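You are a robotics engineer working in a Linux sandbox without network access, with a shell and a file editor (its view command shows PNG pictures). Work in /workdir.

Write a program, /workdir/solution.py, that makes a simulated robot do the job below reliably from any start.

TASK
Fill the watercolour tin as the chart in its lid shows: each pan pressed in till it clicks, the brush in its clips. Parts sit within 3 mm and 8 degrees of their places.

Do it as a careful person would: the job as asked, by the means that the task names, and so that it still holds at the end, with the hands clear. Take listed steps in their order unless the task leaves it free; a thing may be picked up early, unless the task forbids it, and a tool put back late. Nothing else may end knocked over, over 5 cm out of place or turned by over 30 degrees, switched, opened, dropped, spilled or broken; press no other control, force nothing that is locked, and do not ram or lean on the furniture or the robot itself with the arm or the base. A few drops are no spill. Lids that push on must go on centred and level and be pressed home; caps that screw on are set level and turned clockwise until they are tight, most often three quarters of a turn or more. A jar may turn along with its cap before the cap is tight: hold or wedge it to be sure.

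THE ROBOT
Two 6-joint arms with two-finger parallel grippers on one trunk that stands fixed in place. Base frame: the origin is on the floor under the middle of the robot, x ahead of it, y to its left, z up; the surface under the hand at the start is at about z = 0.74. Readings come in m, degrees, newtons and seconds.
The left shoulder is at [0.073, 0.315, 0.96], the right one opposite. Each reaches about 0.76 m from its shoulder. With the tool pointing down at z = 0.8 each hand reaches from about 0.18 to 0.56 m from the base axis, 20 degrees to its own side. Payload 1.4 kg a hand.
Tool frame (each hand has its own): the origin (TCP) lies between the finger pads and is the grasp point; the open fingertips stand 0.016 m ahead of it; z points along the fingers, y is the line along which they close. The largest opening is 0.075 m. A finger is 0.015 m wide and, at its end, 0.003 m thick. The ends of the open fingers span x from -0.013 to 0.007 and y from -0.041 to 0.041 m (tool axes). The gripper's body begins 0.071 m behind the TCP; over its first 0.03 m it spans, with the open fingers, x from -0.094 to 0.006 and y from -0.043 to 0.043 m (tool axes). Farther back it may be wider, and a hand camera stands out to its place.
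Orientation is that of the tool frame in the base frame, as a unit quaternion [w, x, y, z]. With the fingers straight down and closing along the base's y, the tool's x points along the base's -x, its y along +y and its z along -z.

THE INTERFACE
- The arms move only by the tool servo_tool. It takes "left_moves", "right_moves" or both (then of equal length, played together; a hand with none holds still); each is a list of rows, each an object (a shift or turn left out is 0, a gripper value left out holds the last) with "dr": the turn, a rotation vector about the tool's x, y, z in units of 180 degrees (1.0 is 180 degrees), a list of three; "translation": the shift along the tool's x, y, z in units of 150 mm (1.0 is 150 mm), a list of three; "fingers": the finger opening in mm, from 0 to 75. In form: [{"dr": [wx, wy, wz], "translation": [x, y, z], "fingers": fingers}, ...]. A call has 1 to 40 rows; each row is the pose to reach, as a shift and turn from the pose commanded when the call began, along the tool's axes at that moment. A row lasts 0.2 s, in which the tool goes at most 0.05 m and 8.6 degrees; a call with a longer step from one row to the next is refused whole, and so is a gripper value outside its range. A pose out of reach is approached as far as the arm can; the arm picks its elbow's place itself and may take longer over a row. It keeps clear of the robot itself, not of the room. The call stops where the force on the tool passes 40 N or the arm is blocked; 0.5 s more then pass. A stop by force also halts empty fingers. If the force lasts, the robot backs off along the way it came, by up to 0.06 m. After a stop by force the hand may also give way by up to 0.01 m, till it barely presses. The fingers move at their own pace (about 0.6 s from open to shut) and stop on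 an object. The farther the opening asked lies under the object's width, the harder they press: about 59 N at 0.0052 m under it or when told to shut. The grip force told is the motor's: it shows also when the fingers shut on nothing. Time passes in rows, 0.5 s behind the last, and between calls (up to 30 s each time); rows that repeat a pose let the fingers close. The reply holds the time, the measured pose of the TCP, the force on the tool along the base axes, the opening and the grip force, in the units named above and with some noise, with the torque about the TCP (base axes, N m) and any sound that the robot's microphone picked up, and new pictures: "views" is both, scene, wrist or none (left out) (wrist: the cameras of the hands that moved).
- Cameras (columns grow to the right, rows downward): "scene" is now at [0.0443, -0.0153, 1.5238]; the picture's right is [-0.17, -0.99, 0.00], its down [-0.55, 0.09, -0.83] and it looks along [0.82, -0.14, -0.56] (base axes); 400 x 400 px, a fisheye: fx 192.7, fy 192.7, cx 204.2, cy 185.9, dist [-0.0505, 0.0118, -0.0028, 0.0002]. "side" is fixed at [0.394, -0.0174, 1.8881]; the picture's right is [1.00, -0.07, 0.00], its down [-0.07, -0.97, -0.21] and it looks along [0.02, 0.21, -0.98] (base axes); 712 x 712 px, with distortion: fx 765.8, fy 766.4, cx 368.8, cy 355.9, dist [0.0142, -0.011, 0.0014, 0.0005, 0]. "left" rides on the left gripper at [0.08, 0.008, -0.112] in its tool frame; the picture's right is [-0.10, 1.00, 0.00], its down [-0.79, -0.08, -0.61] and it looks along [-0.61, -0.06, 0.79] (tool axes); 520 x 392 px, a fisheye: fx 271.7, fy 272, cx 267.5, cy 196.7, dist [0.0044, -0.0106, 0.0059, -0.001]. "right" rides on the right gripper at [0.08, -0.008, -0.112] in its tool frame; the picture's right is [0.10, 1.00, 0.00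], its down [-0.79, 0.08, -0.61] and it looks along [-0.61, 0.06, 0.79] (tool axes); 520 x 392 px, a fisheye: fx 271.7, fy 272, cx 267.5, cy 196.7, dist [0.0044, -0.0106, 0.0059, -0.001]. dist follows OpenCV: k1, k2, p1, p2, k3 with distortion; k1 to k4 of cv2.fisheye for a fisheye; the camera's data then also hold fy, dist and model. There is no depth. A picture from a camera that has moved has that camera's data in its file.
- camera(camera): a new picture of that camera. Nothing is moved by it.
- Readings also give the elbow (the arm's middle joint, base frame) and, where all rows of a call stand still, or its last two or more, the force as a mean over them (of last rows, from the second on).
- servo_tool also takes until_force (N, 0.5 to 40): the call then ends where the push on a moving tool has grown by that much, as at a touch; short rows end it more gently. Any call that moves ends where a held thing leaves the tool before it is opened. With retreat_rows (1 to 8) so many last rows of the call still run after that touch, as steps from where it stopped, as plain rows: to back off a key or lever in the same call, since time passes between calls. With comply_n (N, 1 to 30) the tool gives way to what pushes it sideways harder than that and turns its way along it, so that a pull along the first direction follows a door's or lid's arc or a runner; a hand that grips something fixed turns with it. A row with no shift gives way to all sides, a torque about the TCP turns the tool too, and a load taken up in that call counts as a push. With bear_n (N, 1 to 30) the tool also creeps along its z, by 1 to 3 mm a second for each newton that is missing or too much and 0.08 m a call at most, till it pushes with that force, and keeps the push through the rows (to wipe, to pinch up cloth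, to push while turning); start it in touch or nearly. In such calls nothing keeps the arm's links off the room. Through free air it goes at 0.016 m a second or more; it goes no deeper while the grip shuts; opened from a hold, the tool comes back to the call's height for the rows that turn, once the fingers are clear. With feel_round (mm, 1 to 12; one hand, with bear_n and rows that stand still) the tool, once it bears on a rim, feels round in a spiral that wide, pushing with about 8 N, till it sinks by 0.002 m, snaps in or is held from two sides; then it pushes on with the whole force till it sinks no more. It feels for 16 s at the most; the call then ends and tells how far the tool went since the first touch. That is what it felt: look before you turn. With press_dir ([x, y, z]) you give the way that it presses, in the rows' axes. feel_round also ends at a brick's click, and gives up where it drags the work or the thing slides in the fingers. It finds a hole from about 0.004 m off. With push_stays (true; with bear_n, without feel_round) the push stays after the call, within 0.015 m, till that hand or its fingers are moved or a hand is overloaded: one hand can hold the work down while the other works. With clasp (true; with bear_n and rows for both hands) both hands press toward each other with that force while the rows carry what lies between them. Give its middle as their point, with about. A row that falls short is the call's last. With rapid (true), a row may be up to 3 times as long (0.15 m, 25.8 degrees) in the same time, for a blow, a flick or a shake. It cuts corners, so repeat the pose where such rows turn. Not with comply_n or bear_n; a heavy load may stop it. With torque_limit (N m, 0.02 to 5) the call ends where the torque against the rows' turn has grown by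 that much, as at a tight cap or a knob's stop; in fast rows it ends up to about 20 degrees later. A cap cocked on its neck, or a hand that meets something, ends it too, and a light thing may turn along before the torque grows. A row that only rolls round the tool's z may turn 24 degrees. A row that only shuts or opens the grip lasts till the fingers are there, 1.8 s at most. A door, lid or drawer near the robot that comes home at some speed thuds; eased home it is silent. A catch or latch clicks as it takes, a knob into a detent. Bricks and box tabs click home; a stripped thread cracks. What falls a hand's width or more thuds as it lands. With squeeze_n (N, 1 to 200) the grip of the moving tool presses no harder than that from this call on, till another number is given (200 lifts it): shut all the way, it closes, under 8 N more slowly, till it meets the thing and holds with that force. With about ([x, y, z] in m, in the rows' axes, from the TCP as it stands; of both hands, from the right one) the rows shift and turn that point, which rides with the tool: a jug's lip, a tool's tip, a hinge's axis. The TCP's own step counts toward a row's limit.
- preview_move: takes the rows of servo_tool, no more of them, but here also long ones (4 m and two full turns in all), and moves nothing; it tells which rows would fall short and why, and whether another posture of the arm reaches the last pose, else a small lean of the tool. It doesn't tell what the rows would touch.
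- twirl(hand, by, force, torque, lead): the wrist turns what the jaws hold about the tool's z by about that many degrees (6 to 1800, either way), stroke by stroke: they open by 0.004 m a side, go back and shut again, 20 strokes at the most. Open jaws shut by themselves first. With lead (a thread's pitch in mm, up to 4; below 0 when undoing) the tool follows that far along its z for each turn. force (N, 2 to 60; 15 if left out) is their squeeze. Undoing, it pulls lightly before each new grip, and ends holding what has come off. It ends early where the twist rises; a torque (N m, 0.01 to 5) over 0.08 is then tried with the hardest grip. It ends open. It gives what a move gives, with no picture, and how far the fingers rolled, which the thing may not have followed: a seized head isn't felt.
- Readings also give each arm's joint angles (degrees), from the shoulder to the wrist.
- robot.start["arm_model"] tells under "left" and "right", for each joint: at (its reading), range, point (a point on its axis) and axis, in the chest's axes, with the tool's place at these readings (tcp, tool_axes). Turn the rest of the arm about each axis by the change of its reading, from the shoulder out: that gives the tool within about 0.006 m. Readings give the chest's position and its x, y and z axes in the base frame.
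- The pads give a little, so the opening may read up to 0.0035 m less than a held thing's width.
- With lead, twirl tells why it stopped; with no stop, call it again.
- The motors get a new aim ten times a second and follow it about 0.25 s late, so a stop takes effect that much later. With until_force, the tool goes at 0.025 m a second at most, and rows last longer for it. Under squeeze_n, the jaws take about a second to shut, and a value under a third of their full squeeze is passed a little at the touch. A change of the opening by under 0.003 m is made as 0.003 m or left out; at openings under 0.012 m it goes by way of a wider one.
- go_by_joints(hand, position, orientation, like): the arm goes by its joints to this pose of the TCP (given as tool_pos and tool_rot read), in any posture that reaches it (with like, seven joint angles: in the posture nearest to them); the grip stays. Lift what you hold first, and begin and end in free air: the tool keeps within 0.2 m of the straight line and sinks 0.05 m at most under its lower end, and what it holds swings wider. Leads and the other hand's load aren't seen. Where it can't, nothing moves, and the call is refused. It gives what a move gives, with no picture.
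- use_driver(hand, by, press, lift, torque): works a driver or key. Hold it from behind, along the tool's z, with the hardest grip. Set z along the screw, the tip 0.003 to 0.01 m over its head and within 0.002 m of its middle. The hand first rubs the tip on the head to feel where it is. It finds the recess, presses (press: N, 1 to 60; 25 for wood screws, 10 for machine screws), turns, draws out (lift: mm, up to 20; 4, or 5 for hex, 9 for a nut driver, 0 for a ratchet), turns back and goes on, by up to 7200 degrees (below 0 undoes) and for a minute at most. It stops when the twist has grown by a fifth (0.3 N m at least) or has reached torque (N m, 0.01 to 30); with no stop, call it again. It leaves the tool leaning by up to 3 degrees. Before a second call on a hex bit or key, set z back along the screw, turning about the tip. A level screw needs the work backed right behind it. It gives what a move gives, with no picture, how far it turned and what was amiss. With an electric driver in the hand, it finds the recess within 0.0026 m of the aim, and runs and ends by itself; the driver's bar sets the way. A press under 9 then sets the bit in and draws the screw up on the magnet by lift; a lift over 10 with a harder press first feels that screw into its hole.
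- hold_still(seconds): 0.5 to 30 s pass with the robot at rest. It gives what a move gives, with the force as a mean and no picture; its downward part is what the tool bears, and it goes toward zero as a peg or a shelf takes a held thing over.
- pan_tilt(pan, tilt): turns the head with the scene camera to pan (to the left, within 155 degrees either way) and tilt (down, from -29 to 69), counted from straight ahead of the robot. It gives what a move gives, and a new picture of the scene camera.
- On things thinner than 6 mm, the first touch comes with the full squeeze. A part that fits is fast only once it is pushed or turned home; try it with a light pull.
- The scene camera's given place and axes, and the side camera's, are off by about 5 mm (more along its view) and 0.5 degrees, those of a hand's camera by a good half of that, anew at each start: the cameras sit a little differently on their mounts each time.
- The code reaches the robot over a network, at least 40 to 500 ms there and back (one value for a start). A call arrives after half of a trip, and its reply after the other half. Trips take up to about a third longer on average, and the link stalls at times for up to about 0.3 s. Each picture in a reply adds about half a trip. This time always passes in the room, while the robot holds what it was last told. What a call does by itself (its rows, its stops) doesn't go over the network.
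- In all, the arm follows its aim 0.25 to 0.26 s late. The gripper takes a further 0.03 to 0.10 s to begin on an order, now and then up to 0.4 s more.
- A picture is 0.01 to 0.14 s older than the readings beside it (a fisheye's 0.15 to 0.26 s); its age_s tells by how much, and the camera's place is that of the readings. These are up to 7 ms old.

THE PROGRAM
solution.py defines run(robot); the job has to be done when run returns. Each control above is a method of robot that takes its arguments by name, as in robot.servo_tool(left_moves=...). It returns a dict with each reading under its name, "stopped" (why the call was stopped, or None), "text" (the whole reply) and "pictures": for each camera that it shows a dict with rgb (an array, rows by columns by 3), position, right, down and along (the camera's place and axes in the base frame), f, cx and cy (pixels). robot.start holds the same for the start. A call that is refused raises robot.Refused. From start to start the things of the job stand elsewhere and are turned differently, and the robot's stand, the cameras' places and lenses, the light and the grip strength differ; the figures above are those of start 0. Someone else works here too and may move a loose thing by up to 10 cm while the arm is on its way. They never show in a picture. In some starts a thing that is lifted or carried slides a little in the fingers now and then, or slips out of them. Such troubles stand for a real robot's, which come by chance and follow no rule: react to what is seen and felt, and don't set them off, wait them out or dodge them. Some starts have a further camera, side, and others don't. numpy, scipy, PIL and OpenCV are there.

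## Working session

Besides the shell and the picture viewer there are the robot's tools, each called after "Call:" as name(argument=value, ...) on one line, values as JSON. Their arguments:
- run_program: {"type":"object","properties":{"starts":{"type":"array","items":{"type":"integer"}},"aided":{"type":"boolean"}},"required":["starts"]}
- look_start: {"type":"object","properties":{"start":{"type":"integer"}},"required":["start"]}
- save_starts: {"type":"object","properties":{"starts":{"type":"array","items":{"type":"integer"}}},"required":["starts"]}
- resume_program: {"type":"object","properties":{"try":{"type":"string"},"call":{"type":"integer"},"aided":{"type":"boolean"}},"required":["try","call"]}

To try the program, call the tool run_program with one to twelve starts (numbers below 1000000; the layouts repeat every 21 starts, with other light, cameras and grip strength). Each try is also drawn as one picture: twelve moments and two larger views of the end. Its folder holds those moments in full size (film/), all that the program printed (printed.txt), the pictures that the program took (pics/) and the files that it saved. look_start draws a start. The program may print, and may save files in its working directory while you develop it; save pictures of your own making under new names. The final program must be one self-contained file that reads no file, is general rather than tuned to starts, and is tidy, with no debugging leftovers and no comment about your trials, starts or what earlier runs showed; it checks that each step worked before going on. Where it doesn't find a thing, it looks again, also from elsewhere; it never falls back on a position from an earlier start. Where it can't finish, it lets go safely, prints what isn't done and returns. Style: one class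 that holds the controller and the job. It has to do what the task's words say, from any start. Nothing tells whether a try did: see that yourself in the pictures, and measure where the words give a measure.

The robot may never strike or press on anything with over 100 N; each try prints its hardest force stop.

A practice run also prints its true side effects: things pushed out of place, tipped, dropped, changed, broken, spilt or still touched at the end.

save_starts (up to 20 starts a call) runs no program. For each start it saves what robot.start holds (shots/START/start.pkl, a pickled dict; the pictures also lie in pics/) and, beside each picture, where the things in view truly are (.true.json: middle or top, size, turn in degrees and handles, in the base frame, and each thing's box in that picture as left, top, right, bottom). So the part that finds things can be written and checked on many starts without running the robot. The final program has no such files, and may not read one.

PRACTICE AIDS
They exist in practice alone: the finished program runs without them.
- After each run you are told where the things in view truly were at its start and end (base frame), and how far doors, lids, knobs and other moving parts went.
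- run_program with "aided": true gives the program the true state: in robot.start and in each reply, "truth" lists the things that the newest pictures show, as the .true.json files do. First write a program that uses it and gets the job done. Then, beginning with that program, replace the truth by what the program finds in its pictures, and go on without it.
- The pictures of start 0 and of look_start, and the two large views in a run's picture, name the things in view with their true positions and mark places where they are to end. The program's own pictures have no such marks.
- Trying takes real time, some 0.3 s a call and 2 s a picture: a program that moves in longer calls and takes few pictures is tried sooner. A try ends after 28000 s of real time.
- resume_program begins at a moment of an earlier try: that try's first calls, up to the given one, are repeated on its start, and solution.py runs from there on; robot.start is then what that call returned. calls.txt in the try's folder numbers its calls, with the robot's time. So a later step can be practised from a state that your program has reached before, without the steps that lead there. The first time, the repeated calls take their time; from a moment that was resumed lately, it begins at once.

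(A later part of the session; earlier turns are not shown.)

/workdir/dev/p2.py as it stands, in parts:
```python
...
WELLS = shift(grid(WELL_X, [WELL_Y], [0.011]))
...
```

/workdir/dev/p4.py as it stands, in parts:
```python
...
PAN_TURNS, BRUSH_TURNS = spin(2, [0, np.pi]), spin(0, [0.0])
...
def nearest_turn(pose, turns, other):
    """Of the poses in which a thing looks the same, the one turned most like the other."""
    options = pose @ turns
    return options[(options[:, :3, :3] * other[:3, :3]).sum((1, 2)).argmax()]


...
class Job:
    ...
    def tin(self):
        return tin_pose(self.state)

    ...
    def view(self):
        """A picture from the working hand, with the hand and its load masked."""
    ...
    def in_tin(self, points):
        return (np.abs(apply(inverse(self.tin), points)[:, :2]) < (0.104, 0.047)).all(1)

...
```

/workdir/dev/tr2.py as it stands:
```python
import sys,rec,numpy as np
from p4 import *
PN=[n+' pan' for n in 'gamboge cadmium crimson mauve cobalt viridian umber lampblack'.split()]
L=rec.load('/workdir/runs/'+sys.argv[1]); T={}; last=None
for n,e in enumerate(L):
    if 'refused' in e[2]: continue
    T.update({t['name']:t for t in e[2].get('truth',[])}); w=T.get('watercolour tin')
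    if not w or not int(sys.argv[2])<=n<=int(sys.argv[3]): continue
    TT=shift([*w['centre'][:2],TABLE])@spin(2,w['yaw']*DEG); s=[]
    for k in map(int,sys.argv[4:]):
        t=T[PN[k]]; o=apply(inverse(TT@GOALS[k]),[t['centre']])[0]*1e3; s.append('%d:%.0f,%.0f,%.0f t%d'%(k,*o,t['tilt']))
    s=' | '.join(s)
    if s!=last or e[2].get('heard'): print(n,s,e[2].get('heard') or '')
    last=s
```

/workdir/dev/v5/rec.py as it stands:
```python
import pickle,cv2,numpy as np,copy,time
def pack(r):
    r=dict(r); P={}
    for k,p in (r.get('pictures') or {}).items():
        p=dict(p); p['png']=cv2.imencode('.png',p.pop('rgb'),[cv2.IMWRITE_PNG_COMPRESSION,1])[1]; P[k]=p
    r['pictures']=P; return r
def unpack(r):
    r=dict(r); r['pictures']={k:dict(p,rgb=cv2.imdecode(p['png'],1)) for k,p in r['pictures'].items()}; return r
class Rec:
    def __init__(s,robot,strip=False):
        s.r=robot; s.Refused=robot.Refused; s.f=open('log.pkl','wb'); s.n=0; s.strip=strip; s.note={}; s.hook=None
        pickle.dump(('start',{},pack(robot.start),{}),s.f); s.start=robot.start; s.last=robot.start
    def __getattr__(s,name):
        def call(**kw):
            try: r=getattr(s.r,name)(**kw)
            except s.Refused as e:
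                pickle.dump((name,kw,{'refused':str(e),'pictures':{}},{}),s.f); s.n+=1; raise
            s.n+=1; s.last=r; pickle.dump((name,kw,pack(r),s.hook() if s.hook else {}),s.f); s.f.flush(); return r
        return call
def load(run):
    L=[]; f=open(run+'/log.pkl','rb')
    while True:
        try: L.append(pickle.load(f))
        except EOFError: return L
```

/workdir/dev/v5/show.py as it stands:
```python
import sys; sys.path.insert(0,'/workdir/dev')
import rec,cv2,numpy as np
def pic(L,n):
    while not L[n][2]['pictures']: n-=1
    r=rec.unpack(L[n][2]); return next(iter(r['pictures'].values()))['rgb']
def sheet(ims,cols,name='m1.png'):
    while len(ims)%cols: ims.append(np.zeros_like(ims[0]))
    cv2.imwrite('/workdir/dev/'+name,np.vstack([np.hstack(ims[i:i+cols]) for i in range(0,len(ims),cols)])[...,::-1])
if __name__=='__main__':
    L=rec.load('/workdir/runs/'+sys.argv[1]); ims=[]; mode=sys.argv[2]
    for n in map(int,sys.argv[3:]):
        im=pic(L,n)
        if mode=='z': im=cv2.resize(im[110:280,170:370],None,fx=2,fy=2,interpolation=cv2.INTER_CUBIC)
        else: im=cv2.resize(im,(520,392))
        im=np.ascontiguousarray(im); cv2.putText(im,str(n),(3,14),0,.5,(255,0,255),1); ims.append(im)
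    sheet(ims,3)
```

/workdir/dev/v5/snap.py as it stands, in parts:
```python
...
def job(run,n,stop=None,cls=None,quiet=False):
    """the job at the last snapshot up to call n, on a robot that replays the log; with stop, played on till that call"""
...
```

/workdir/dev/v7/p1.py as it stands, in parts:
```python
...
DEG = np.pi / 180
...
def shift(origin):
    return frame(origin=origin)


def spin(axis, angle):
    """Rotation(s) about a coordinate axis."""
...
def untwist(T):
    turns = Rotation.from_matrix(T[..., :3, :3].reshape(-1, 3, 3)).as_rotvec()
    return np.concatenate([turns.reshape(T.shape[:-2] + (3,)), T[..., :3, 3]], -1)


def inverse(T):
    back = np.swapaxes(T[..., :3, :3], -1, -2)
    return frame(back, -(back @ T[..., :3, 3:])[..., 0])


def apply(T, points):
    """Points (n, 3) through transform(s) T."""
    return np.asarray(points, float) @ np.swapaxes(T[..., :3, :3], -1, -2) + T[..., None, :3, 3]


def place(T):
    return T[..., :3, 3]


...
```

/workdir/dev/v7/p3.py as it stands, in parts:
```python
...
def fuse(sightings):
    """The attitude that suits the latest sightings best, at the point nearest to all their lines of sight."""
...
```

```bash
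cd /workdir/dev; python tr2.py 044_start305 445 800 5 | tr '\n' ';' | cut -c1-600; python show.py 044_start305 f 455 459 464 467 526 694; sed -n '/^def find_pans/,/^def /p;/^def is_pan/,/^def /p' p3.py
```

```text
445 5:11,-4,4 t1 ;446 5:18,-6,4 t1 ;447 5:24,-8,4 t2 ;450 5:24,-8,4 t1 ;452 5:22,-7,2 t10 ;453 5:23,-5,4 t17 ;485 5:21,-4,4 t17 ;487 5:21,-4,2 t9 ;494 5:21,-3,2 t9 ;498 5:22,-3,2 t8 ;499 5:20,-2,4 t15 ;500 5:20,-2,4 t16 ;501 5:21,-0,0 t0 ;511 5:21,-0,2 t19 ;512 5:21,-0,2 t12 ;514 5:21,-0,0 t0 ;515 5:21,-0,0 t2 ;516 5:21,-0,0 t3 ;517 5:22,0,1 t5 ;518 5:22,0,1 t9 ;519 5:22,-1,3 t90 ;573 5:22,-1,3 t90 snap;626 5:22,-1,3 t90 snap;652 5:21,-1,3 t90 ;655 5:21,-1,3 t90 snap;658 5:21,-0,3 t90 ;700 5:22,0,4 t90 ;701 5:22,0,3 t90 ;702 5:22,0,4 t90 ;703 5:22,0,3 t90 ;704 5:22,0,4 t90 ;706 5:21,-0,4 t90 ;
def is_pan(sighting):
    """Whether a sighting is of a pan rather than of a stain, a shadow or an edge."""
    if abs(sighting.pose[2, 3] - TABLE - 0.014) > 0.022:
        return False
    if sighting.view.ground == WHITE:
        return sighting.shown > 0.45 and sighting.paint > 40 and sighting.misfit < 0.4 and sighting.straight > 0.4
    straight = sighting.straight if sighting.colour.max() > 3 else sighting.boxy
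    return sighting.shown > 0.6 and sighting.alone > 0.4 and straight > 0.5 + 0.5 * sighting.misfit


def track_paint(view, guess, paint, spread):
def find_pans(view, wanted):
    """The pans that the view shows at the places for which wanted(points) holds."""
    white_map = np.clip(evidence(view, [WHITE]), -0.6, 1 if view.ground == WOOD else 0.1)
    seeds = []
    for k in view.sought:
        blob = cv2.GaussianBlur(view.odds[..., k] * view.free / np.float32(255), (0, 0), 4)
        rows, columns = np.nonzero((blob > (0.35 if view.ground == WOOD or k == BLACK else 0.15)) & (blob >= cv2.dilate(blob, np.ones((15, 15)))))
        points = on_level(view, np.stack([columns, rows], 1), TABLE + 0.015)
        near = wanted(points) & (norm(points - place(view.pose)) < 0.36)
        seeds += [(k, point) for point in points[near]]
    found = []
    for k, point in seeds:
        if any(norm(point - place(pan.pose)) < 0.014 for pan in found):
            continue
        guesses = guess_pans(view, point - 0.005 * UP, evidence(view, [k] if k < WHITE else list(range(WHITE))), white_map)
        if guesses[0][0] < (45 if view.ground == WOOD else 15) or any(norm(place(guesses[0][1]) - place(pan.pose)) < 0.008 for pan in found):
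            continue
        pan = best_pan(view, [pose for _, pose in guesses[:3]])
        if is_pan(pan) and all(norm(place(pan.pose) - place(other.pose)) > 0.012 for other in found):
            found.append(pan)
    return found


# ---------------------------------------------------------------- the brush

BRUSH = np.array([0.066, 0.0045, 0.0045])
FERRULE = 0.036
# The heights at which the brush can lie: on the table, on a board or in the clips, and on its rests.
BRUSH_LEVELS = TABLE + np.array([0.0045, 0.0123, 0.022])


def track_brush(view, guess, spread):
```

View /workdir/dev/m1.png

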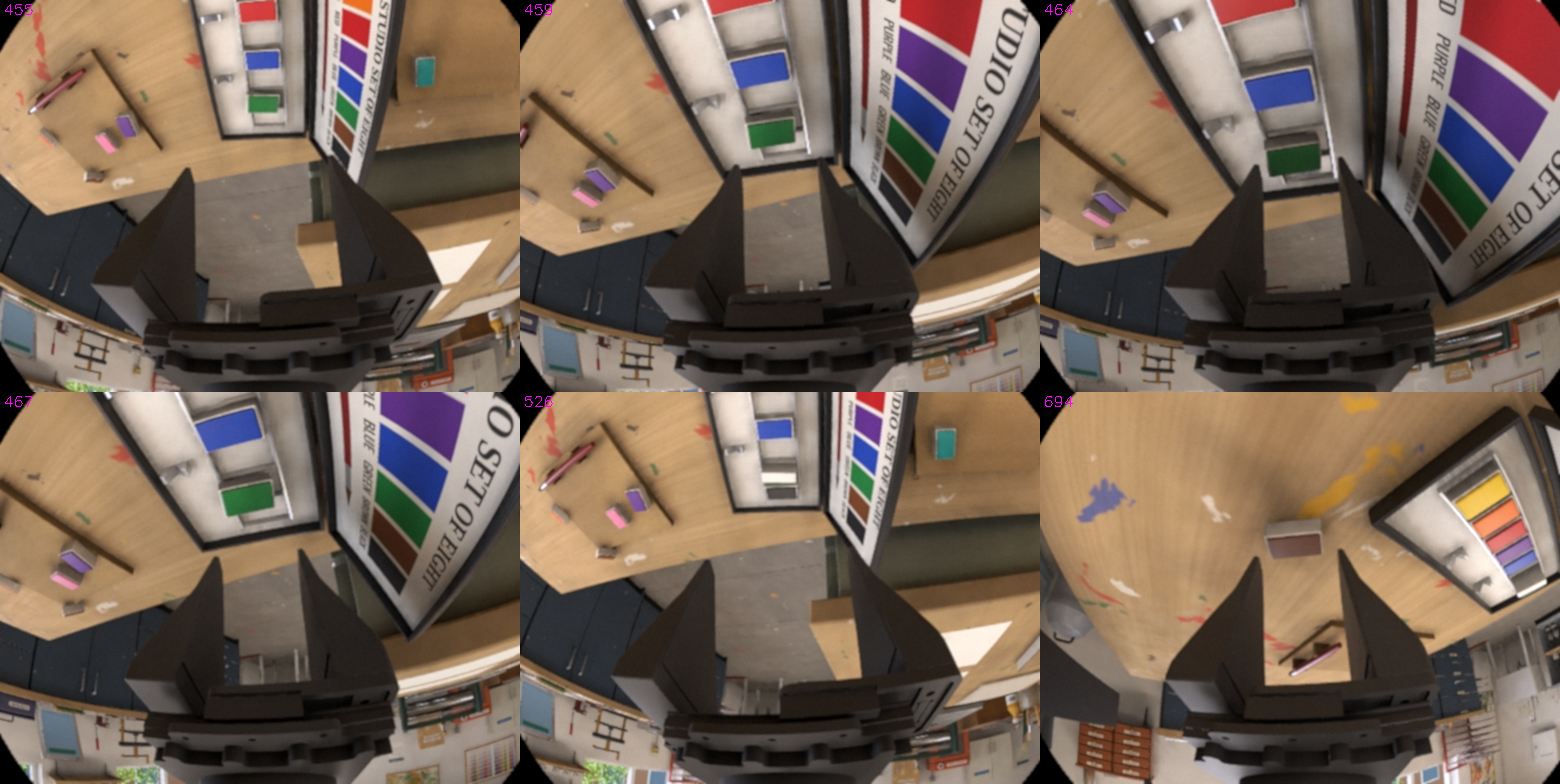

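```bash
cd /workdir/dev; sed -n '/^def fuse/,/^def is_pan/p' p3.py | head -40; cat > z6.py <<'E'
import snap,dbg,p4,sys
from p4 import *
class S(dbg.Dbg):
    def note(s,pan,sg):
        super().note(pan,sg)
        if s.robot.n>=455 and s.in_tin(place(pan.pose)[None])[0]:
            f=lambda P:np.round(untwist(inverse(s.tin@WELLS[6])@P)*([1/DEG]*3+[1e3]*3),1)
            print(s.robot.n,'sighting',f(nearest_turn(sg.pose,PAN_TURNS,s.tin)),'%.2f'%sg.misfit,'fused',f(fuse(pan.sightings)[0])[3:],len(fuse(pan.sightings)[1]),'pose',f(pan.pose)[3:],'eye',f(sg.view.pose)[3:])
snap.job('044_start305',400,468,S,quiet=True)
E
cp p2.py /tmp/p2_new.py; python z6.py
```

```text
def fuse(sightings):
    """The attitude that suits the latest sightings best, at the point nearest to all their lines of sight."""
    sightings = sightings[-4:]
    attitudes = []
    for sighting in sorted(sightings, key=lambda s: norm(place(s.pose) - place(s.view.pose)) / s.shown ** 2):
        if all(turn_between(sighting.pose, other) > 9 * DEG for other in attitudes):
            attitudes.append(sighting.pose)
    options = [[s if turn_between(s.pose, attitude) < 9 * DEG else
                judge_pans(s.view, refit_pan(s.view, frame(attitude[:3, :3], place(s.pose)), 0.02)[None])[0]
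                for s in sightings] for attitude in attitudes]
    best = np.argmin([sum(s.cost for s in option) for option in options])
    weights, points = [], [place(s.pose) for s in options[best]]
    for s, point in zip(sightings, points):
        line = point - place(s.view.pose)
        weights.append(np.linalg.inv(np.eye(3) * (0.008 * norm(line)) ** 2 + np.outer(line, line) * (0.015 + 0.2 * s.misfit) ** 2))
    point = np.linalg.solve(sum(weights), sum(w @ p for w, p in zip(weights, points)))
    return frame(attitudes[best][:3, :3], point), options[best]


def guess_pans(view, point, paint_map, white_map):
    """For each way of lying, the pose near a point that covers most paint and white; the best few, with scores."""
    seen = inverse(view.pose) @ shift(point)
    step = 0.0016 * view.focal[0] / norm(place(seen))
    centre = pixels(view, place(seen))
    uv, moves = centre + step * grid(range(-12, 13), range(-12, 13)), step * grid(range(-5, 6), range(-5, 6))
    layers = pan_layers((seen @ ATTITUDES).reshape(-1, 4, 4), rays(view, uv), 0.4 * step / view.focal[0])
    scores = sum(part.sum(1) @ sample(image, uv + moves[:, None]).T
                 for part, image in ((layers[:, 6:], paint_map), (layers[:, :6], white_map))).reshape(len(LEANS), -1)
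    guesses = []
    for lean in np.argsort(-scores.max(1)):
        yaw, move = divmod(scores[lean].argmax(), len(moves))
        guesses.append((scores[lean].max(), shift(on_level(view, centre + moves[move], point[2])) @ ATTITUDES[lean, yaw]))
    return guesses


def on_level(view, uv, height):
    """The points at a height that show at pixels uv."""
    direction = rays(view, uv) @ view.pose[:3, :3].T
    return place(view.pose) + direction * ((height - place(view.pose)[2]) / np.minimum(direction[..., 2:], -1e-3))

455 sighting [ -0.   -0.   -4.5 -10.1  -1.2  19.8] 0.11 fused [-10.1  -1.2  19.8] 1 pose [-0.6 -1.5  2. ] eye [-138.2   20.5  223.3]
457 sighting [ 0.  -0.  -5.7 -5.6 -1.7 12.8] 0.12 fused [-8.1 -1.3 16.4] 2 pose [-0.3 -1.5  2. ] eye [-136.7   31.   223.4]
459 sighting [-0.  -0.  -8.2  1.8 -4.5  2.2] 0.13 fused [-3.8 -2.7  8.8] 3 pose [ 0.5 -1.5  2. ] eye [-114.8   20.2  128.6]
464 sighting [ -0.7 -90.   -0.7   4.3  -4.   10.8] 0.19 fused [-6.3 -1.7 16.8] 4 pose [16.6 -5.5  4.7] eye [-109.4   19.3  103.4]
```

```bash
cd /workdir/dev; cat > z7.py <<'E'
import rec,glob,re,os,numpy as np
from p4 import *
PN=[n+' pan' for n in 'gamboge cadmium crimson mauve cobalt viridian umber lampblack'.split()]+['travel brush']
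N=0
for run in sorted(glob.glob('/workdir/runs/0[234]*')):
    if not os.path.exists(run+'/dbg.txt') or not os.path.exists(run+'/log.pkl') or os.path.getsize(run+'/log.pkl')<2e7: continue
    txt=open(run+'/dbg.txt').read(); N+=1
    if 'left the tool' not in txt: continue
    L=rec.load(run); T={}; hist=[]
    for e in L:
        T=dict(T); new={t['name']:t for t in e[2].get('truth',[])}; T.update(new); hist.append((T,new))
    for n,e in enumerate(L):
        if e[2].get('stopped') and 'left the tool' in e[2]['stopped'] and e[3].get('slot') is not None and 'watercolour tin' in hist[n][0]:
            name=PN[e[3]['slot']]; k=next((k for k in range(n+1,len(L)) if name in hist[k][1]),None)
            if k is None: print(run[-13:],n,name,'never seen'); continue
            t=hist[k][1][name]; w=hist[n][0]['watercolour tin']; o=apply(inverse(shift([*w['centre'][:2],TABLE])@spin(2,w['yaw']*DEG)),[t['centre']])[0]
            hd=e[3]['hand']; g=max(m for m in range(n) if L[m][3].get('held') is None) if n else 0
            print(run[-13:],n,name[:7],e[3]['tag'],e[2]['stopped'][11:17],'calls since grip',n-g,'tool z %.2f'%e[2][hd+'_tool_pos'][2],'TIN' if (np.abs(o[:2])<(.104,.047)).all() else '   ',np.round(o*1e3),'tilt',t.get('tilt'))
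print(N)
E
python z7.py
```

```text
s/023_start29 79 mauve p deliver row 11 calls since grip 4 tool z 0.80 TIN [-10.   8.  14.] tilt 90
s/023_start29 104 umber p deliver row 9  calls since grip 8 tool z 0.78 TIN [53.  9. 13.] tilt 15
s/023_start29 708 cobalt  deliver row 15 calls since grip 77 tool z 0.79     [-220.  -11.    6.] tilt 0
s/026_start26 67 gamboge deliver row 8  calls since grip 7 tool z 0.79 TIN [-71.   8.  14.] tilt 19
s/030_start25 359 gamboge deliver row 1  calls since grip 5 tool z 0.79     [-206.  167.    6.] tilt 0
s/032_start19 565 travel  press row 5  calls since grip 15 tool z 0.77 TIN [ -1. -30.  12.] tilt 23
s/032_start20 584 travel  deliver row 8  calls since grip 4 tool z 0.85     [258. -47.   4.] tilt 124
s/034_start55 362 lampbla deliver row 6  calls since grip 1 tool z 0.91     [ 65. 224.  15.] tilt 90
s/034_start62 199 umber p deliver row 7  calls since grip 9 tool z 0.78 TIN [56.  9. 12.] tilt 0
/043_start245 120 cobalt  deliver row 10 calls since grip 4 tool z 0.80 TIN [ -3. -25.  11.] tilt 180
/043_start245 152 cadmium deliver row 15 calls since grip 5 tool z 0.77     [  15. -134.    6.] tilt 0
/044_start301 423 travel  deliver row 8  calls since grip 4 tool z 0.90     [-61. 138.   8.] tilt 75
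/044_start301 553 travel  deliver row 1  calls since grip 9 tool z 0.76     [-92. 279.   4.] tilt 34
/044_start301 619 travel  deliver row 14 calls since grip 8 tool z 0.76     [-99. 246.   4.] tilt 34
65
```

```bash
cd /workdir/dev; wc -l p1.py p2.py p3.py p4.py; sed -n 1,330p p4.py
```

```text
   207 p1.py
   256 p2.py
   469 p3.py
   994 p4.py
  1926 total
from p3 import *


# ---------------------------------------------------------------- the job

BRUSH_SLOT = 8
GOALS = np.concatenate([WELLS, [CLIPS]])
PAN_TURNS, BRUSH_TURNS = spin(2, [0, np.pi]), spin(0, [0.0])
PAN_GRASPS = pinches((0, 90), np.arange(-30, 56, 5), 0.001)
DEEP_GRASPS = pinches((0, 90, 180, 270), np.arange(-70, 71, 7), -0.001)
# Grasps that are not square to the thing (turns about the tool's x and z), and what speaks against each.
SKEWS = np.array([(s * a, s * b, 3 + (a + b) / 5) for a, b in ((12, 0), (0, 12), (0, 24), (24, 0)) for s in (-1, 1)])
BRUSH_GRASPS = pinches((0, 180), np.arange(-15, 41, 5), -0.002)
PAN_POKES = pokes((0, 90), np.arange(-20, 31, 5), 0.006)
# Ways of setting a pan down (turns about its x and y), and what speaks against each.
POSTURES = np.array([(0, 0, 0)] + [(s * x, s * y, cost) for s in (-1, 1) for x, y, cost in (
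    (20, 0, 1.3), (35, 0, 2.3), (90, 0, 14), (105, 0, 18), (0, 20, 1.3), (0, 35, 2.3), (0, 90, 10), (0, 105, 12), (0, 113, 15))])
TIN_PARTS = ([(shift((0, s * 0.0445, 0.0065)), np.array([0.103, 0.0015, 0.0065])) for s in (-1, 1)]
             + [(shift((s * 0.1015, 0, 0.0065)), np.array([0.0015, 0.046, 0.0065])) for s in (-1, 1)]
             + [(shift((0, WELL_Y, 0.0045)), np.array([0.089, 0.0175, 0.0045]))])
HAND_BODY = hand_balls(0.04)[hand_balls(0.04)[:, 2] < -0.06]
SIGHT_LINE = np.linspace((0.075, 0, -0.105, 0.012), (0.012, 0, -0.003, 0.012), 8)
ROBOT_BODY = [(shift((0, 0, 0.5)), np.array([0.155, 1, 0.355])), (shift((0, 0, 1)), np.array([0.11, 1, 1]))]
# What is estimated: for each arm six joint offsets and a twist of its base, then the lid's angle, then the tin's x, y and heading.
ARM_STATE, LID_STATE = {"left": slice(0, 12), "right": slice(12, 24)}, 24
ARM_UNITS = np.array([DEG] * 9 + [0.001] * 3)
ARM_MEAN = ARM_UNITS * (0, 0.3, 0.3, 0, 0, 0, 0, -0.45, 0, 0, 0, 1.5)
ARM_SPREAD = ARM_UNITS * (0.55, 0.4, 0.5, 1.8, 1.6, 1.8, 0.3, 0.3, 0.05, 12, 8, 1.5)
ARM_NOISE = np.diag([0.2 * DEG] * 3 + [0.0006] * 3 + [0.1 * DEG]) ** 2


def tin_pose(state):
    return shift(state[..., -3:] * (1, 1, 0) + TABLE * UP) @ spin(2, state[..., -1])


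def nearest_turn(pose, turns, other):
    """Of the poses in which a thing looks the same, the one turned most like the other."""
    options = pose @ turns
    return options[(options[:, :3, :3] * other[:3, :3]).sum((1, 2)).argmax()]


def certainty(costs):
    """By how much the best paint explains a colour better than the next one."""
    return np.diff(np.sort(costs), axis=-1)[..., 0]


def new_pan(pose):
    return SimpleNamespace(half=PAN, turns=PAN_TURNS, pose=pose, sightings=[], past=np.zeros(WHITE), tries=0, flat=False)


def beside(sighting, point):
    """How far the line of sight to a sighting passes by a point."""
    return norm(np.cross(point - place(sighting.pose), unit(place(sighting.pose) - place(sighting.view.pose))))


def squared(grasps):
    """Grasps as they are once the shut fingers have turned the thing square to them and centred it."""
    closing = grasps[:, :3, 1]
    axis = np.sign(closing) * (np.abs(closing) == np.abs(closing).max(1, keepdims=True))
    angle = np.arccos(np.minimum((closing * axis).sum(1, keepdims=True), 1))
    grasps = twist(np.hstack([angle * unit(np.cross(closing, axis)), 0 * axis])) @ grasps
    return frame(grasps[:, :3, :3], place(grasps) * (axis == 0))


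def width(thing, grasp):
    return round(2 * thing.half @ np.abs(grasp[:3, 1]), 3)


class Job:
    """Moves the arms, keeps track of the things on the table and fills the tin."""

    def __init__(self, robot):
        self.robot, self.reply = robot, robot.start
        self.base = {hand: shift(np.add(robot.start["chest position"], at)) for hand, at in SHOULDER.items()}
        self.mount, self.aim, self.drag = dict(CAMERA_MOUNT), {}, {hand: np.zeros(6) for hand in SHOULDER}
        self.state = np.r_[ARM_MEAN, ARM_MEAN, 0, 0, 0, 0]
        self.doubt = np.diag(np.r_[ARM_SPREAD, ARM_SPREAD, 0.1 * DEG, 1, 1, 1]) ** 2
        self.hand, self.load, self.slot, self.pressed, self.failed = None, None, None, None, False
        self.edge, self.cabinet, self.chart = WORK_AREA[1, 0], -1.0, np.zeros((len(WELLS), WHITE))
        self.pans, self.brush, self.rests, self.lookouts, self.misses = [], None, [], [], []
        self.seated, self.clicked = set(), set()
        self.tries, self.pokes = np.zeros(len(GOALS), int), np.zeros(len(GOALS), int)

    # ------------------------------------------------------------ where the arms are

    @property
    def tin(self):
        return tin_pose(self.state)

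    @property
    def boxes(self):
        return tin_boxes(self.tin, self.state[LID_STATE])

    def joints(self, hand):
        """The joint angles, sharpened by the tool's position and corrected for the joints' play."""
        q = (np.delete(self.reply[hand + "_joint angles"], 2) - JOINT_ZERO) * JOINT_SIGN[hand] * DEG
        slopes = jacobian(self.base[hand], q)
        off = self.reply[hand + "_tool_pos"] - place(forward(self.base[hand], q))
        q += slopes.T @ np.linalg.solve(slopes @ slopes.T + np.eye(3) / 16, off)
        return q - PLAY * np.clip((self.aim.get(hand, q) - q) / DEAD_BAND, -1, 1)

    def tool(self, hand, q=None, state=None):
        """Where the tool truly is at joint angles q."""
        x = (self.state if state is None else state)[..., ARM_STATE[hand]]
        q = (self.joints(hand) if q is None else q) + x[..., :6]
        return forward(self.base[hand] @ twist(x[..., 6:]), stretched(q, -shortfall(q, x[..., 9:])))

    def reach(self, hand, poses):
        """The joint angles that truly bring the tool to the poses."""
        x = self.state[ARM_STATE[hand]]
        q = plain = backward(self.base[hand] @ twist(x[6:]), poses)
        for _ in range(4):
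            q = stretched(plain, shortfall(q, x[9:]))
        return q - x[:6]

    def learn(self, residuals, noise, gate=np.inf):
        """Improve the estimate of the arms and the tin by one Kalman step, unless the residuals are implausible."""
        r = residuals(self.state + 1e-6 * np.eye(len(self.state) + 1, len(self.state), -1))
        slopes = (r[1:] - r[0]).T / 1e-6
        weight = np.linalg.inv(slopes @ self.doubt @ slopes.T + noise)
        if r[0] @ weight @ r[0] > gate:
            return False
        gain = self.doubt @ slopes.T @ weight
        self.state = self.state - gain @ r[0]
        self.doubt = self.doubt - gain @ slopes @ self.doubt
        self.doubt = (self.doubt + self.doubt.T) / 2
        return True

    # ------------------------------------------------------------ moving

    def anchor(self, hand):
        """Command the pose that the hand has, so that its aim is known."""
        self.aim[hand] = self.joints(hand)
        pose = forward(self.base[hand], self.aim[hand])
        self.reply = self.robot.go_by_joints(
            hand=hand, position=place(pose).tolist(), like=list(self.reply[hand + "_joint angles"]),
            orientation=np.roll(Rotation.from_matrix(pose[:3, :3]).as_quat(), 1).tolist())

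    def play(self, aims, fingers=None, views="none"):
        """Send the working arm through a list of aims for its joints, in rows as short as need be."""
        hand, path = self.hand, [self.aim[self.hand]]
        for aim in np.clip(aims, JOINT_LOW, JOINT_HIGH):
            poses = forward(self.base[hand], np.linspace(path[-1], aim, 9))
            steps = untwist(inverse(poses[:-1]) @ poses[1:])
            count = int(8 * max(norm(steps[:, 3:]).max() / 0.044, norm(steps[:, :3]).max() / (7.7 * DEG))) + 1
            path += list(np.linspace(path[-1], aim, count + 1)[1:])
        while len(path) > 1:
            part, path = np.array(path[:41]), path[40:]
            poses = forward(self.base[hand], part)
            rows = [{"dr": (x[:3] / np.pi).tolist(), "translation": (x[3:] / 0.15).tolist()}
                    for x in untwist(inverse(poses[0]) @ poses[1:])]
            if fingers is not None:
                rows[0]["fingers"] = float(min(1000 * fingers, 75))
            self.reply = self.robot.servo_tool(**{hand + "_moves": rows}, views=views)
            self.aim[hand] = part[-1]
            self.listen()
            if self.reply["stopped"] or "out of reach" in self.reply["text"]:
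                del self.aim[hand]
                self.aim[hand] = self.joints(hand)
                raise RuntimeError(self.reply["stopped"] or "the arm fell short of its pose")

    def listen(self):
        """A click means that the pan being pressed has gone home, a pop that one near the hand has sprung loose."""
        heard = str(self.reply.get("heard"))
        if self.pressed and ("snap" in heard or "click" in heard):
            self.seat(self.pressed)
        if "pop" in heard:
            self.pressed = None
            for slot in self.seated - {BRUSH_SLOT}:
                if norm(place(self.tin @ WELLS[slot]) - place(self.tool(self.hand))) < 0.042:
                    self.unseat(slot)

    def grip(self, opening):
        self.play([self.aim[self.hand]], opening)

    def lifted(self, q):
        """The joint angles raised till the hand and its load clear everything on and around the table."""
        balls = hand_balls(0.05)
        lowest = (apply(self.tool(self.hand, q), balls[:, :3])[:, 2] - balls[:, 3]).min()
        return rise(q, max(SAFE_HEIGHT + (0.012 if self.load else 0) - lowest, 0))

    def follow(self, path, fingers=None):
        """Move through joint angles, each joint's aim leading it by as much as it lags."""
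        q = self.joints(self.hand)
        lead, aims = self.aim[self.hand] - q, []
        for before, after in zip([q] + path, path):
            lead = np.where(np.abs(after - before) > 0.2 * DEG, np.choose(after > before, usual_lag(after)), lead)
            aims.append(after + lead)
        self.play(aims + aims[-1:], fingers)

    def climb(self, q):
        """The way from joint angles straight up to a safe height."""
        return list(np.linspace(q, self.lifted(q), 5))

    def travel(self, q, fingers=None):
        """Go up, across and straight down to joint angles; the fingers move only once the hand is up."""
        up, down = self.climb(self.joints(self.hand)), self.climb(q)[::-1]
        across = [self.lifted(between) for between in np.linspace(up[-1], down[0], 6)[1:-1]]
        if np.abs(up[-1] - up[0]).max() > DEG:
            self.follow(up[1:])
        self.follow((across if np.abs(up[-1] - down[0]).max() > 3 * DEG else []) + down, fingers)

    def use(self, hand):
        """Make this the working hand, after putting the other one out of the way."""
        if self.hand not in (hand, None):
            self.travel(np.array([42 if self.hand == "left" else -42, 5, 12, -17, 0, 0]) * DEG)
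        if hand not in (self.hand, None):
            self.anchor(hand)
        self.hand = hand

    def lead(self, q, forwards, share=1.0):
        """How far the aims must lead the joints to turn them one way, or a share of that."""
        lag = usual_lag(q)
        return lag.mean(0) + share * (np.choose(forwards, lag) + self.drag[self.hand] * (forwards == (RUN_UP > 0)) - lag.mean(0))

    def holding(self):
        """The aims, eased so that no joint is about to slip."""
        q = self.joints(self.hand)
        return np.clip(self.aim[self.hand], q + self.lead(q, False, 0.55), q + self.lead(q, True, 0.55))

    def settle(self, goal):
        """Move the joints finely. Those of the wrist stick and slip, so they always end with the same short run."""
        q = self.joints(self.hand)
        moving, start = np.abs(goal - q) > FINEST_STEP, goal - RUN_UP
        first, last = start > q, np.where(RUN_UP, RUN_UP > 0, goal > q)
        there, end = start + self.lead(q, first), goal + self.lead(q, last)
        count = min(3 + int(np.abs(start - q)[moving].max(initial=0) / (0.5 * DEG)), 12)
        aims = [*np.linspace(q + self.lead(q, first, 0.7), there, count), there,
                *np.linspace(start + self.lead(q, last), end, 5), end, end, goal + self.lead(q, last, 0.55)]
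        self.play(np.where(moving, aims, self.holding()))
        missed = np.clip(goal - self.joints(self.hand), -0.4 * DEG, 0.4 * DEG)
        self.drag[self.hand] += 0.25 * moving * (RUN_UP != 0) * (missed - 0.3 * self.drag[self.hand])

    def sunk(self, q, held, level):
        """The joint angles with the shoulder alone turned till a frame that rides with the tool is at a level."""
        q = q.copy()
        for _ in range(2):
            heights = (self.tool(self.hand, q + np.outer((0, 1e-4), np.eye(6)[1])) @ held)[:, 2, 3]
            q[1] += (level - heights[0]) * 1e-4 / (heights[1] - heights[0])
        return q

    def line_up(self, target, held, hover, slack):
        """Hover over the target so that a frame that rides with the tool is centred on it after sinking 4 mm.

        The swing and the elbow cannot be set finely, so the other joints make up for their small errors.
        """
        hand, fine = self.hand, [1, 3, 4, 5]
        gate = shift((hover - 0.004) * UP) @ target
        ideal = self.reach(hand, gate @ inverse(held))
        if leeway(ideal) < -DEG:
            raise RuntimeError("the place has gone out of reach")

        def errors(q):
            poses = self.tool(hand, q) @ held
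            return np.concatenate([place(poses) - place(gate), untwist(poses @ inverse(gate))[..., 2:3]], -1)

        for attempt in range(8):
            if self.slot in self.seated:
                return
            q = self.joints(hand)
            miss = errors(self.sunk(q, held, gate[2, 3]))
            if norm(miss * (1, 1, 0, 0.03)) < slack * (1 + attempt / 8) and abs(errors(q)[2] - 0.0045) < 0.0015 + slack:
                return
            goal = np.where(np.abs(ideal - q) > DEG * np.array([0.45, 0, 1.8 / np.cos(q[2] - 14 * DEG), 0, 0, 0]), ideal, q)
            for _ in range(3):
                near = errors(goal + np.vstack([np.zeros(6), 1e-5 * np.eye(6)[fine]]))
                goal[fine] -= np.linalg.solve((near[1:] - near[0]).T / 1e-5, near[0])
            self.settle(self.sunk(goal, held, gate[2, 3] + 0.0045))

    def sink(self, target, held):
        """Lower a frame that rides with the tool to the target's level, by the shoulder alone."""
        shoulder = np.arange(6) == 1
        for attempt in range(5):
            q, aim = self.joints(self.hand), self.aim[self.hand]
            way = self.sunk(q, held, target[2, 3] + 0.0005) - q
            if way[1] < (0.17 if attempt else 0.08) * DEG or self.slot in self.seated:
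                return
            start, end = aim if attempt else q + self.lead(q, True, 0.7), q + way + self.lead(q, True)
            aims = np.linspace(start, np.maximum(end, start + 0.17 * DEG), 3 + min(int(way[1] / (0.1 * DEG)), 10))
            self.play(np.where(shoulder, [*aims, aims[-1]], self.holding()))

    def press(self, forces):
        """Press straight down, harder and harder till the pan clicks, and ease off."""
        rest, q = self.aim[self.hand], self.joints(self.hand)
        push = -jacobian(self.base[self.hand], q)[2] / STIFFNESS
        most = ((10.3 * DEG - (rest - q) * np.sign(push)) / (np.abs(push) + 1e-9)).min()
        for force in np.unique(np.minimum(forces, most)):
            if self.slot not in self.seated:
                self.play(np.linspace(self.aim[self.hand], rest + force * push, 5)[[1, 2, 3, 4, 4]])
        self.play(np.linspace(self.aim[self.hand], self.joints(self.hand), 7)[1:])

    # ------------------------------------------------------------ looking

    def view(self):
        """A picture from the working hand, with the hand and its load masked."""
        hand = self.hand
        self.play([self.aim[hand]], views="wrist")
        view = make_view(self.reply["pictures"][hand], self.tool(hand) @ self.mount[hand])
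        view.gap = self.reply[hand + "_finger_gap"]
        cover_hand(view, self.mount[hand], view.gap)
        classify(view)
        if self.load:
            self.check_load()
            self.track_load(view)
        return view

    def head_view(self):
        self.reply = self.robot.pan_tilt(pan=0, tilt=62)
        picture = self.reply["pictures"]["scene"]
        axes = Rotation.from_matrix(np.array([picture["right"], picture["down"], picture["along"]]).T)
        view = make_view(picture, frame(axes.as_matrix(), picture["position"]))
        classify(view)
        return view

    def look_at(self, point, roll=0.0, lean=0):
        """A view of a point from a safe height, the hand leaning outwards and rolling only as far as it must."""
        point = np.array([point[0], point[1], TABLE + 0.01])
        away = point - place(self.base[self.hand])
        rolls, leans = grid([np.clip(roll / DEG, -105, 105), 0, 50, -50, 100, -100], np.arange(lean, 66, 3)).T * DEG
        poses = (shift(point) @ spin(2, np.arctan2(away[1], away[0])) @ spin(1, -leans) @ spin(2, rolls)
                 @ DOWN @ shift(np.outer(-0.14 / np.cos(leans), UP)))
        q = self.reach(self.hand, poses)
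        fine = (leeway(q) > 6 * DEG) & (clearance(poses, hand_balls(0.075), ROBOT_BODY).min(1) > 0.02)
        if not fine.any():
            raise RuntimeError("there is no way to look at that place")
        lid, half = self.boxes[1]
        blocked = hidden(point, place(poses @ self.mount[self.hand]), [(lid, half + 0.008)])
        best = np.where(fine, leans + 0.2 * np.abs(rolls - roll) + blocked, np.inf).argmin()
        self.travel(self.lifted(q[best]), None if self.load else 0.075)
        return self.view()
```

```bash
cd /workdir/dev; cat p1.py
```

```text
from copy import copy
from types import SimpleNamespace

import cv2
import numpy as np
from scipy.optimize import linear_sum_assignment
from scipy.spatial.transform import Rotation

DEG = np.pi / 180
UP = np.array([0.0, 0.0, 1.0])
TABLE, CABINET_TOP = 0.74, 0.852
SAFE_HEIGHT = 0.872


# ---------------------------------------------------------------- geometry

def frame(rotation=np.eye(3), origin=(0, 0, 0)):
    """Homogeneous transform(s) from rotation(s) and origin(s)."""
    rotation, origin = np.asarray(rotation, float), np.asarray(origin, float)
    T = np.zeros(np.broadcast_shapes(rotation.shape[:-2], origin.shape[:-1]) + (4, 4))
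    T[..., :3, :3], T[..., :3, 3], T[..., 3, 3] = rotation, origin, 1
    return T


def shift(origin):
    return frame(origin=origin)


def spin(axis, angle):
    """Rotation(s) about a coordinate axis."""
    angle = np.asarray(angle, float)
    T = np.tile(np.eye(4), angle.shape + (1, 1))
    i, j = (axis + 1) % 3, (axis + 2) % 3
    T[..., i, i] = T[..., j, j] = np.cos(angle)
    T[..., j, i], T[..., i, j] = np.sin(angle), -np.sin(angle)
    return T


def twist(x):
    """Transform(s) from six numbers: a rotation vector and a shift."""
    x = np.asarray(x, float)
    turns = Rotation.from_rotvec(x[..., :3].reshape(-1, 3)).as_matrix()
    return frame(turns.reshape(x.shape[:-1] + (3, 3)), x[..., 3:])


def untwist(T):
    turns = Rotation.from_matrix(T[..., :3, :3].reshape(-1, 3, 3)).as_rotvec()
    return np.concatenate([turns.reshape(T.shape[:-2] + (3,)), T[..., :3, 3]], -1)


def inverse(T):
    back = np.swapaxes(T[..., :3, :3], -1, -2)
    return frame(back, -(back @ T[..., :3, 3:])[..., 0])


def apply(T, points):
    """Points (n, 3) through transform(s) T."""
    return np.asarray(points, float) @ np.swapaxes(T[..., :3, :3], -1, -2) + T[..., None, :3, 3]


def place(T):
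    return T[..., :3, 3]


def norm(v):
    return np.linalg.norm(v, axis=-1)


def unit(v):
    return v / (norm(v)[..., None] + 1e-12)


def grid(*axes):
    """All combinations of the values given, one a row."""
    return np.stack(np.meshgrid(*axes, indexing="ij"), -1).reshape(-1, len(axes)).astype(float)


# ---------------------------------------------------------------- the arms

DOWN = frame(np.diag([-1, 1, -1]))
SHOULDER = {"left": (0.06, 0.3, 0), "right": (0.06, -0.3, 0)}
JOINT_SIGN = {"left": np.array([-1, 1, 1, 1, 1, 1]), "right": np.array([1, 1, 1, 1, -1, -1])}
JOINT_ZERO = np.array([0, 0, 90, 90, 90, 0])
JOINT_LOW = np.array([-100, -88, -64, -178, -88, -118]) * DEG
JOINT_HIGH = np.array([100, 118, 85, -2, 88, 118]) * DEG
STIFFNESS = np.array([80, 80, 80, 10, 10, 10])
PLAY = np.array([0.2, 0.05, 0.03, 0.13, 0.15, 0.09]) * DEG
DEAD_BAND = np.array([0.4, 1.3, 0.8, 1.0, 0.8, 0.8]) * DEG
RUN_UP = np.array([0, 0, 0, -0.8, 0.7, 0.7]) * DEG
FINEST_STEP = np.array([0.3, 0.2, 1, 0.09, 0.12, 0.3]) * DEG
HIP, UPPER_ARM, FOREARM, WRIST_DROP = 0.02, 0.264, (0.245, 0, 0.06), 0.074
WRIST_TO_TOOL = (0.044, 0, 0.1664)
STRAIGHT_ELBOW = -np.arctan2(FOREARM[0], FOREARM[2])
FINGERTIP = np.array([(0.0065, 0, 0.016), (-0.004, 0, 0.016)])


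def forward(base, q):
    """Tool pose(s) for joint angles q."""
    T = base @ spin(2, q[..., 0]) @ shift((HIP, 0, 0)) @ spin(1, q[..., 1]) @ shift((0, 0, UPPER_ARM))
    T = T @ spin(1, q[..., 2]) @ shift(FOREARM) @ spin(1, q[..., 3]) @ shift((0, 0, -WRIST_DROP))
    return T @ spin(0, q[..., 4]) @ spin(2, q[..., 5]) @ DOWN @ shift(WRIST_TO_TOOL)


def backward(base, T):
    """Joint angles for tool pose(s) T; out of reach, the elbow lies beyond its limit."""
    wrist = inverse(base) @ T @ shift(np.negative(WRIST_TO_TOOL)) @ DOWN
    x, y, z = np.moveaxis(place(wrist), -1, 0)
    swing = np.arctan2(y, x)
    M = spin(2, -swing) @ wrist
    lean = np.arctan2(M[..., 0, 2], M[..., 2, 2])
    out, z = np.hypot(x, y) - HIP + WRIST_DROP * np.sin(lean), z + WRIST_DROP * np.cos(lean)
    fore = np.hypot(FOREARM[0], FOREARM[2])
    bend = np.arccos(np.clip((out ** 2 + z ** 2 - UPPER_ARM ** 2 - fore ** 2) / (2 * UPPER_ARM * fore), -1, 1))
    lift = np.arctan2(out, z) - np.arctan2(fore * np.sin(bend), UPPER_ARM + fore * np.cos(bend))
    elbow = bend + STRAIGHT_ELBOW
    return np.stack([swing, lift, elbow, lean - lift - elbow, -np.arcsin(np.clip(M[..., 1, 2], -1, 1)),
                     np.arctan2(M[..., 1, 0], M[..., 1, 1])], -1)


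def stretched(q, distance):
    """Joint angles that move the wrist this much farther from the shoulder."""
    half = (q[..., 2] - STRAIGHT_ELBOW) / 2
    change = np.arccos(np.minimum(np.cos(half) + distance / (2 * UPPER_ARM), 1)) - half
    return q + change[..., None] * (0, -0.98, 2, -1.02, 0, 0)


def shortfall(q, offset):
    """How much of an offset of the arm's base the wrist loses as the elbow nears full stretch."""
    half = (q[..., 2] - STRAIGHT_ELBOW) / 2
    along = np.sin(q[..., 1] + half) * (offset[..., 0] * np.cos(q[..., 0]) + offset[..., 1] * np.sin(q[..., 0]))
    return along ** 2 * np.cos(half) / (3.5 * UPPER_ARM * np.sin(half) ** 2 + 0.002)


def leeway(q):
    """How far joint angles stay from their limits."""
    return np.minimum(q - JOINT_LOW, JOINT_HIGH - q).min(-1)


def rise(q, height):
    """Joint angles that lift the hand almost straight up, by turning the shoulder against the wrist."""
    wrist = 1j * UPPER_ARM * np.exp(-1j * q[..., 1]) + complex(*FOREARM[::2]) * np.exp(-1j * (q[..., 1] + q[..., 2]))
    angle = np.arcsin(np.clip((wrist.imag + height) / np.abs(wrist), -0.9, 0.9)) - np.angle(wrist)
    return np.clip(q + angle[..., None] * (0, -1, 0, 1, 0, 0), JOINT_LOW + 3 * DEG, JOINT_HIGH - 3 * DEG)


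def usual_lag(q):
    """How far each joint's aim lies from the joint while it turns backwards (first row) and forwards."""
    reach = norm(place(forward(np.eye(4), q))[:2])
    return (np.outer((-1, 1), (0.6, 0.9 + 2.1 * reach, 0.85, 1.35, 1.3, 1.0)) - (0, 0.35, 0.3, 0, 0, 0)) * DEG


def jacobian(base, q):
    """How the tool point moves with each joint."""
    points = place(forward(base, q[..., None, :] + np.vstack([np.zeros(6), 1e-5 * np.eye(6)])))
    return np.swapaxes(points[..., 1:, :] - points[..., :1, :], -1, -2) / 1e-5


def hand_balls(gap):
    """The hand as balls in the tool frame: centres and radii."""
    balls = []
    for z in (0.016, 0.011, 0.004, -0.005, -0.016, -0.03, -0.045, -0.06):
        thick = np.interp(-z, (-0.016, 0.01, 0.05), (0.0025, 0.0065, 0.02))
        back = z - 0.02
        for x in np.linspace(back + thick / 2, 0.0065 - thick / 2, 3 if z > 0.01 else 5):
            balls += [(x, side * (gap + thick) / 2, z - thick / 2, thick / 2 + 0.0004) for side in (-1, 1)]
    for z in np.arange(-0.058, 0, 0.006):
        outer = gap / 2 + np.interp(-z, (-0.016, 0.011, 0.04, 0.065), (0.0029, 0.0077, 0.0195, 0.008)) - 0.002
        balls += [(x, side * outer, z, 0.002) for x in (z - 0.019, 0.005) for side in (-1, 1)]
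    balls += [(-0.097, y, -0.066, 0.01) for y in (-0.033, -0.011, 0.011, 0.033)]
    balls += [(x, y, -0.088, 0.019) for x in (-0.078, -0.055, -0.032, -0.009) for y in (-0.03, 0, 0.03)]
    balls += [(-0.044, 0, -0.125, 0.052), (-0.044, 0, -0.19, 0.06), (0.02, 0, -0.125, 0.012),
              (0.05, 0, -0.125, 0.012), (0.087, 0, -0.121, 0.024)]
    return np.array(balls)


def clearance(poses, balls, boxes):
    """The distance from each ball, carried at each pose, to the nearest of the boxes (pose, half size)."""
    centres = apply(poses, balls[:, :3])
    least = np.full(centres.shape[:-1], np.inf)
    for pose, half in boxes:
        outside = np.abs(apply(inverse(pose), centres)) - half
        least = np.minimum(least, norm(np.maximum(outside, 0)))
    return least - balls[:, 3]


def pinches(yaws, pitches, depth):
    """Tool poses that pinch a thing at its middle from above, the fingertips reaching down to z = depth."""
    yaw, pitch = grid(yaws, pitches).T * DEG
    tools = spin(2, yaw) @ DOWN @ spin(1, -pitch) @ shift(np.outer(np.sin(pitch).clip(-0.3, 0.6), (-0.008, 0, 0)) - (-0.0005, 0, 0.0135))
    tips = apply(tools, FINGERTIP)[..., 2].min(1)
    return shift(np.outer(depth - tips, UP)) @ tools


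def pokes(yaws, pitches, height):
    """Tool poses that put the lowest part of the fingertips on a thing's middle, at z = height."""
    yaw, pitch = grid(yaws, pitches).T * DEG
    tips = np.outer(np.clip(pitch / (10 * DEG), -1, 1), (0.005, 0, 0)) + (0.001, 0, 0.016)
    return shift(height * UP) @ spin(2, yaw) @ DOWN @ spin(1, -pitch) @ shift(-tips)


LID = shift((0, 0.046, 0.013)) @ spin(0, 68 * DEG)


def tin_boxes(tin, lid):
    """The tin's tray and lid as boxes, the lid this far from wide open."""
    return [(tin @ shift((0, 0, 0.0065)), np.array([0.103, 0.0465, 0.0065])),
            (tin @ LID @ spin(0, lid) @ shift((0, 0.047, -0.004)), np.array([0.103, 0.047, 0.005]))]
```

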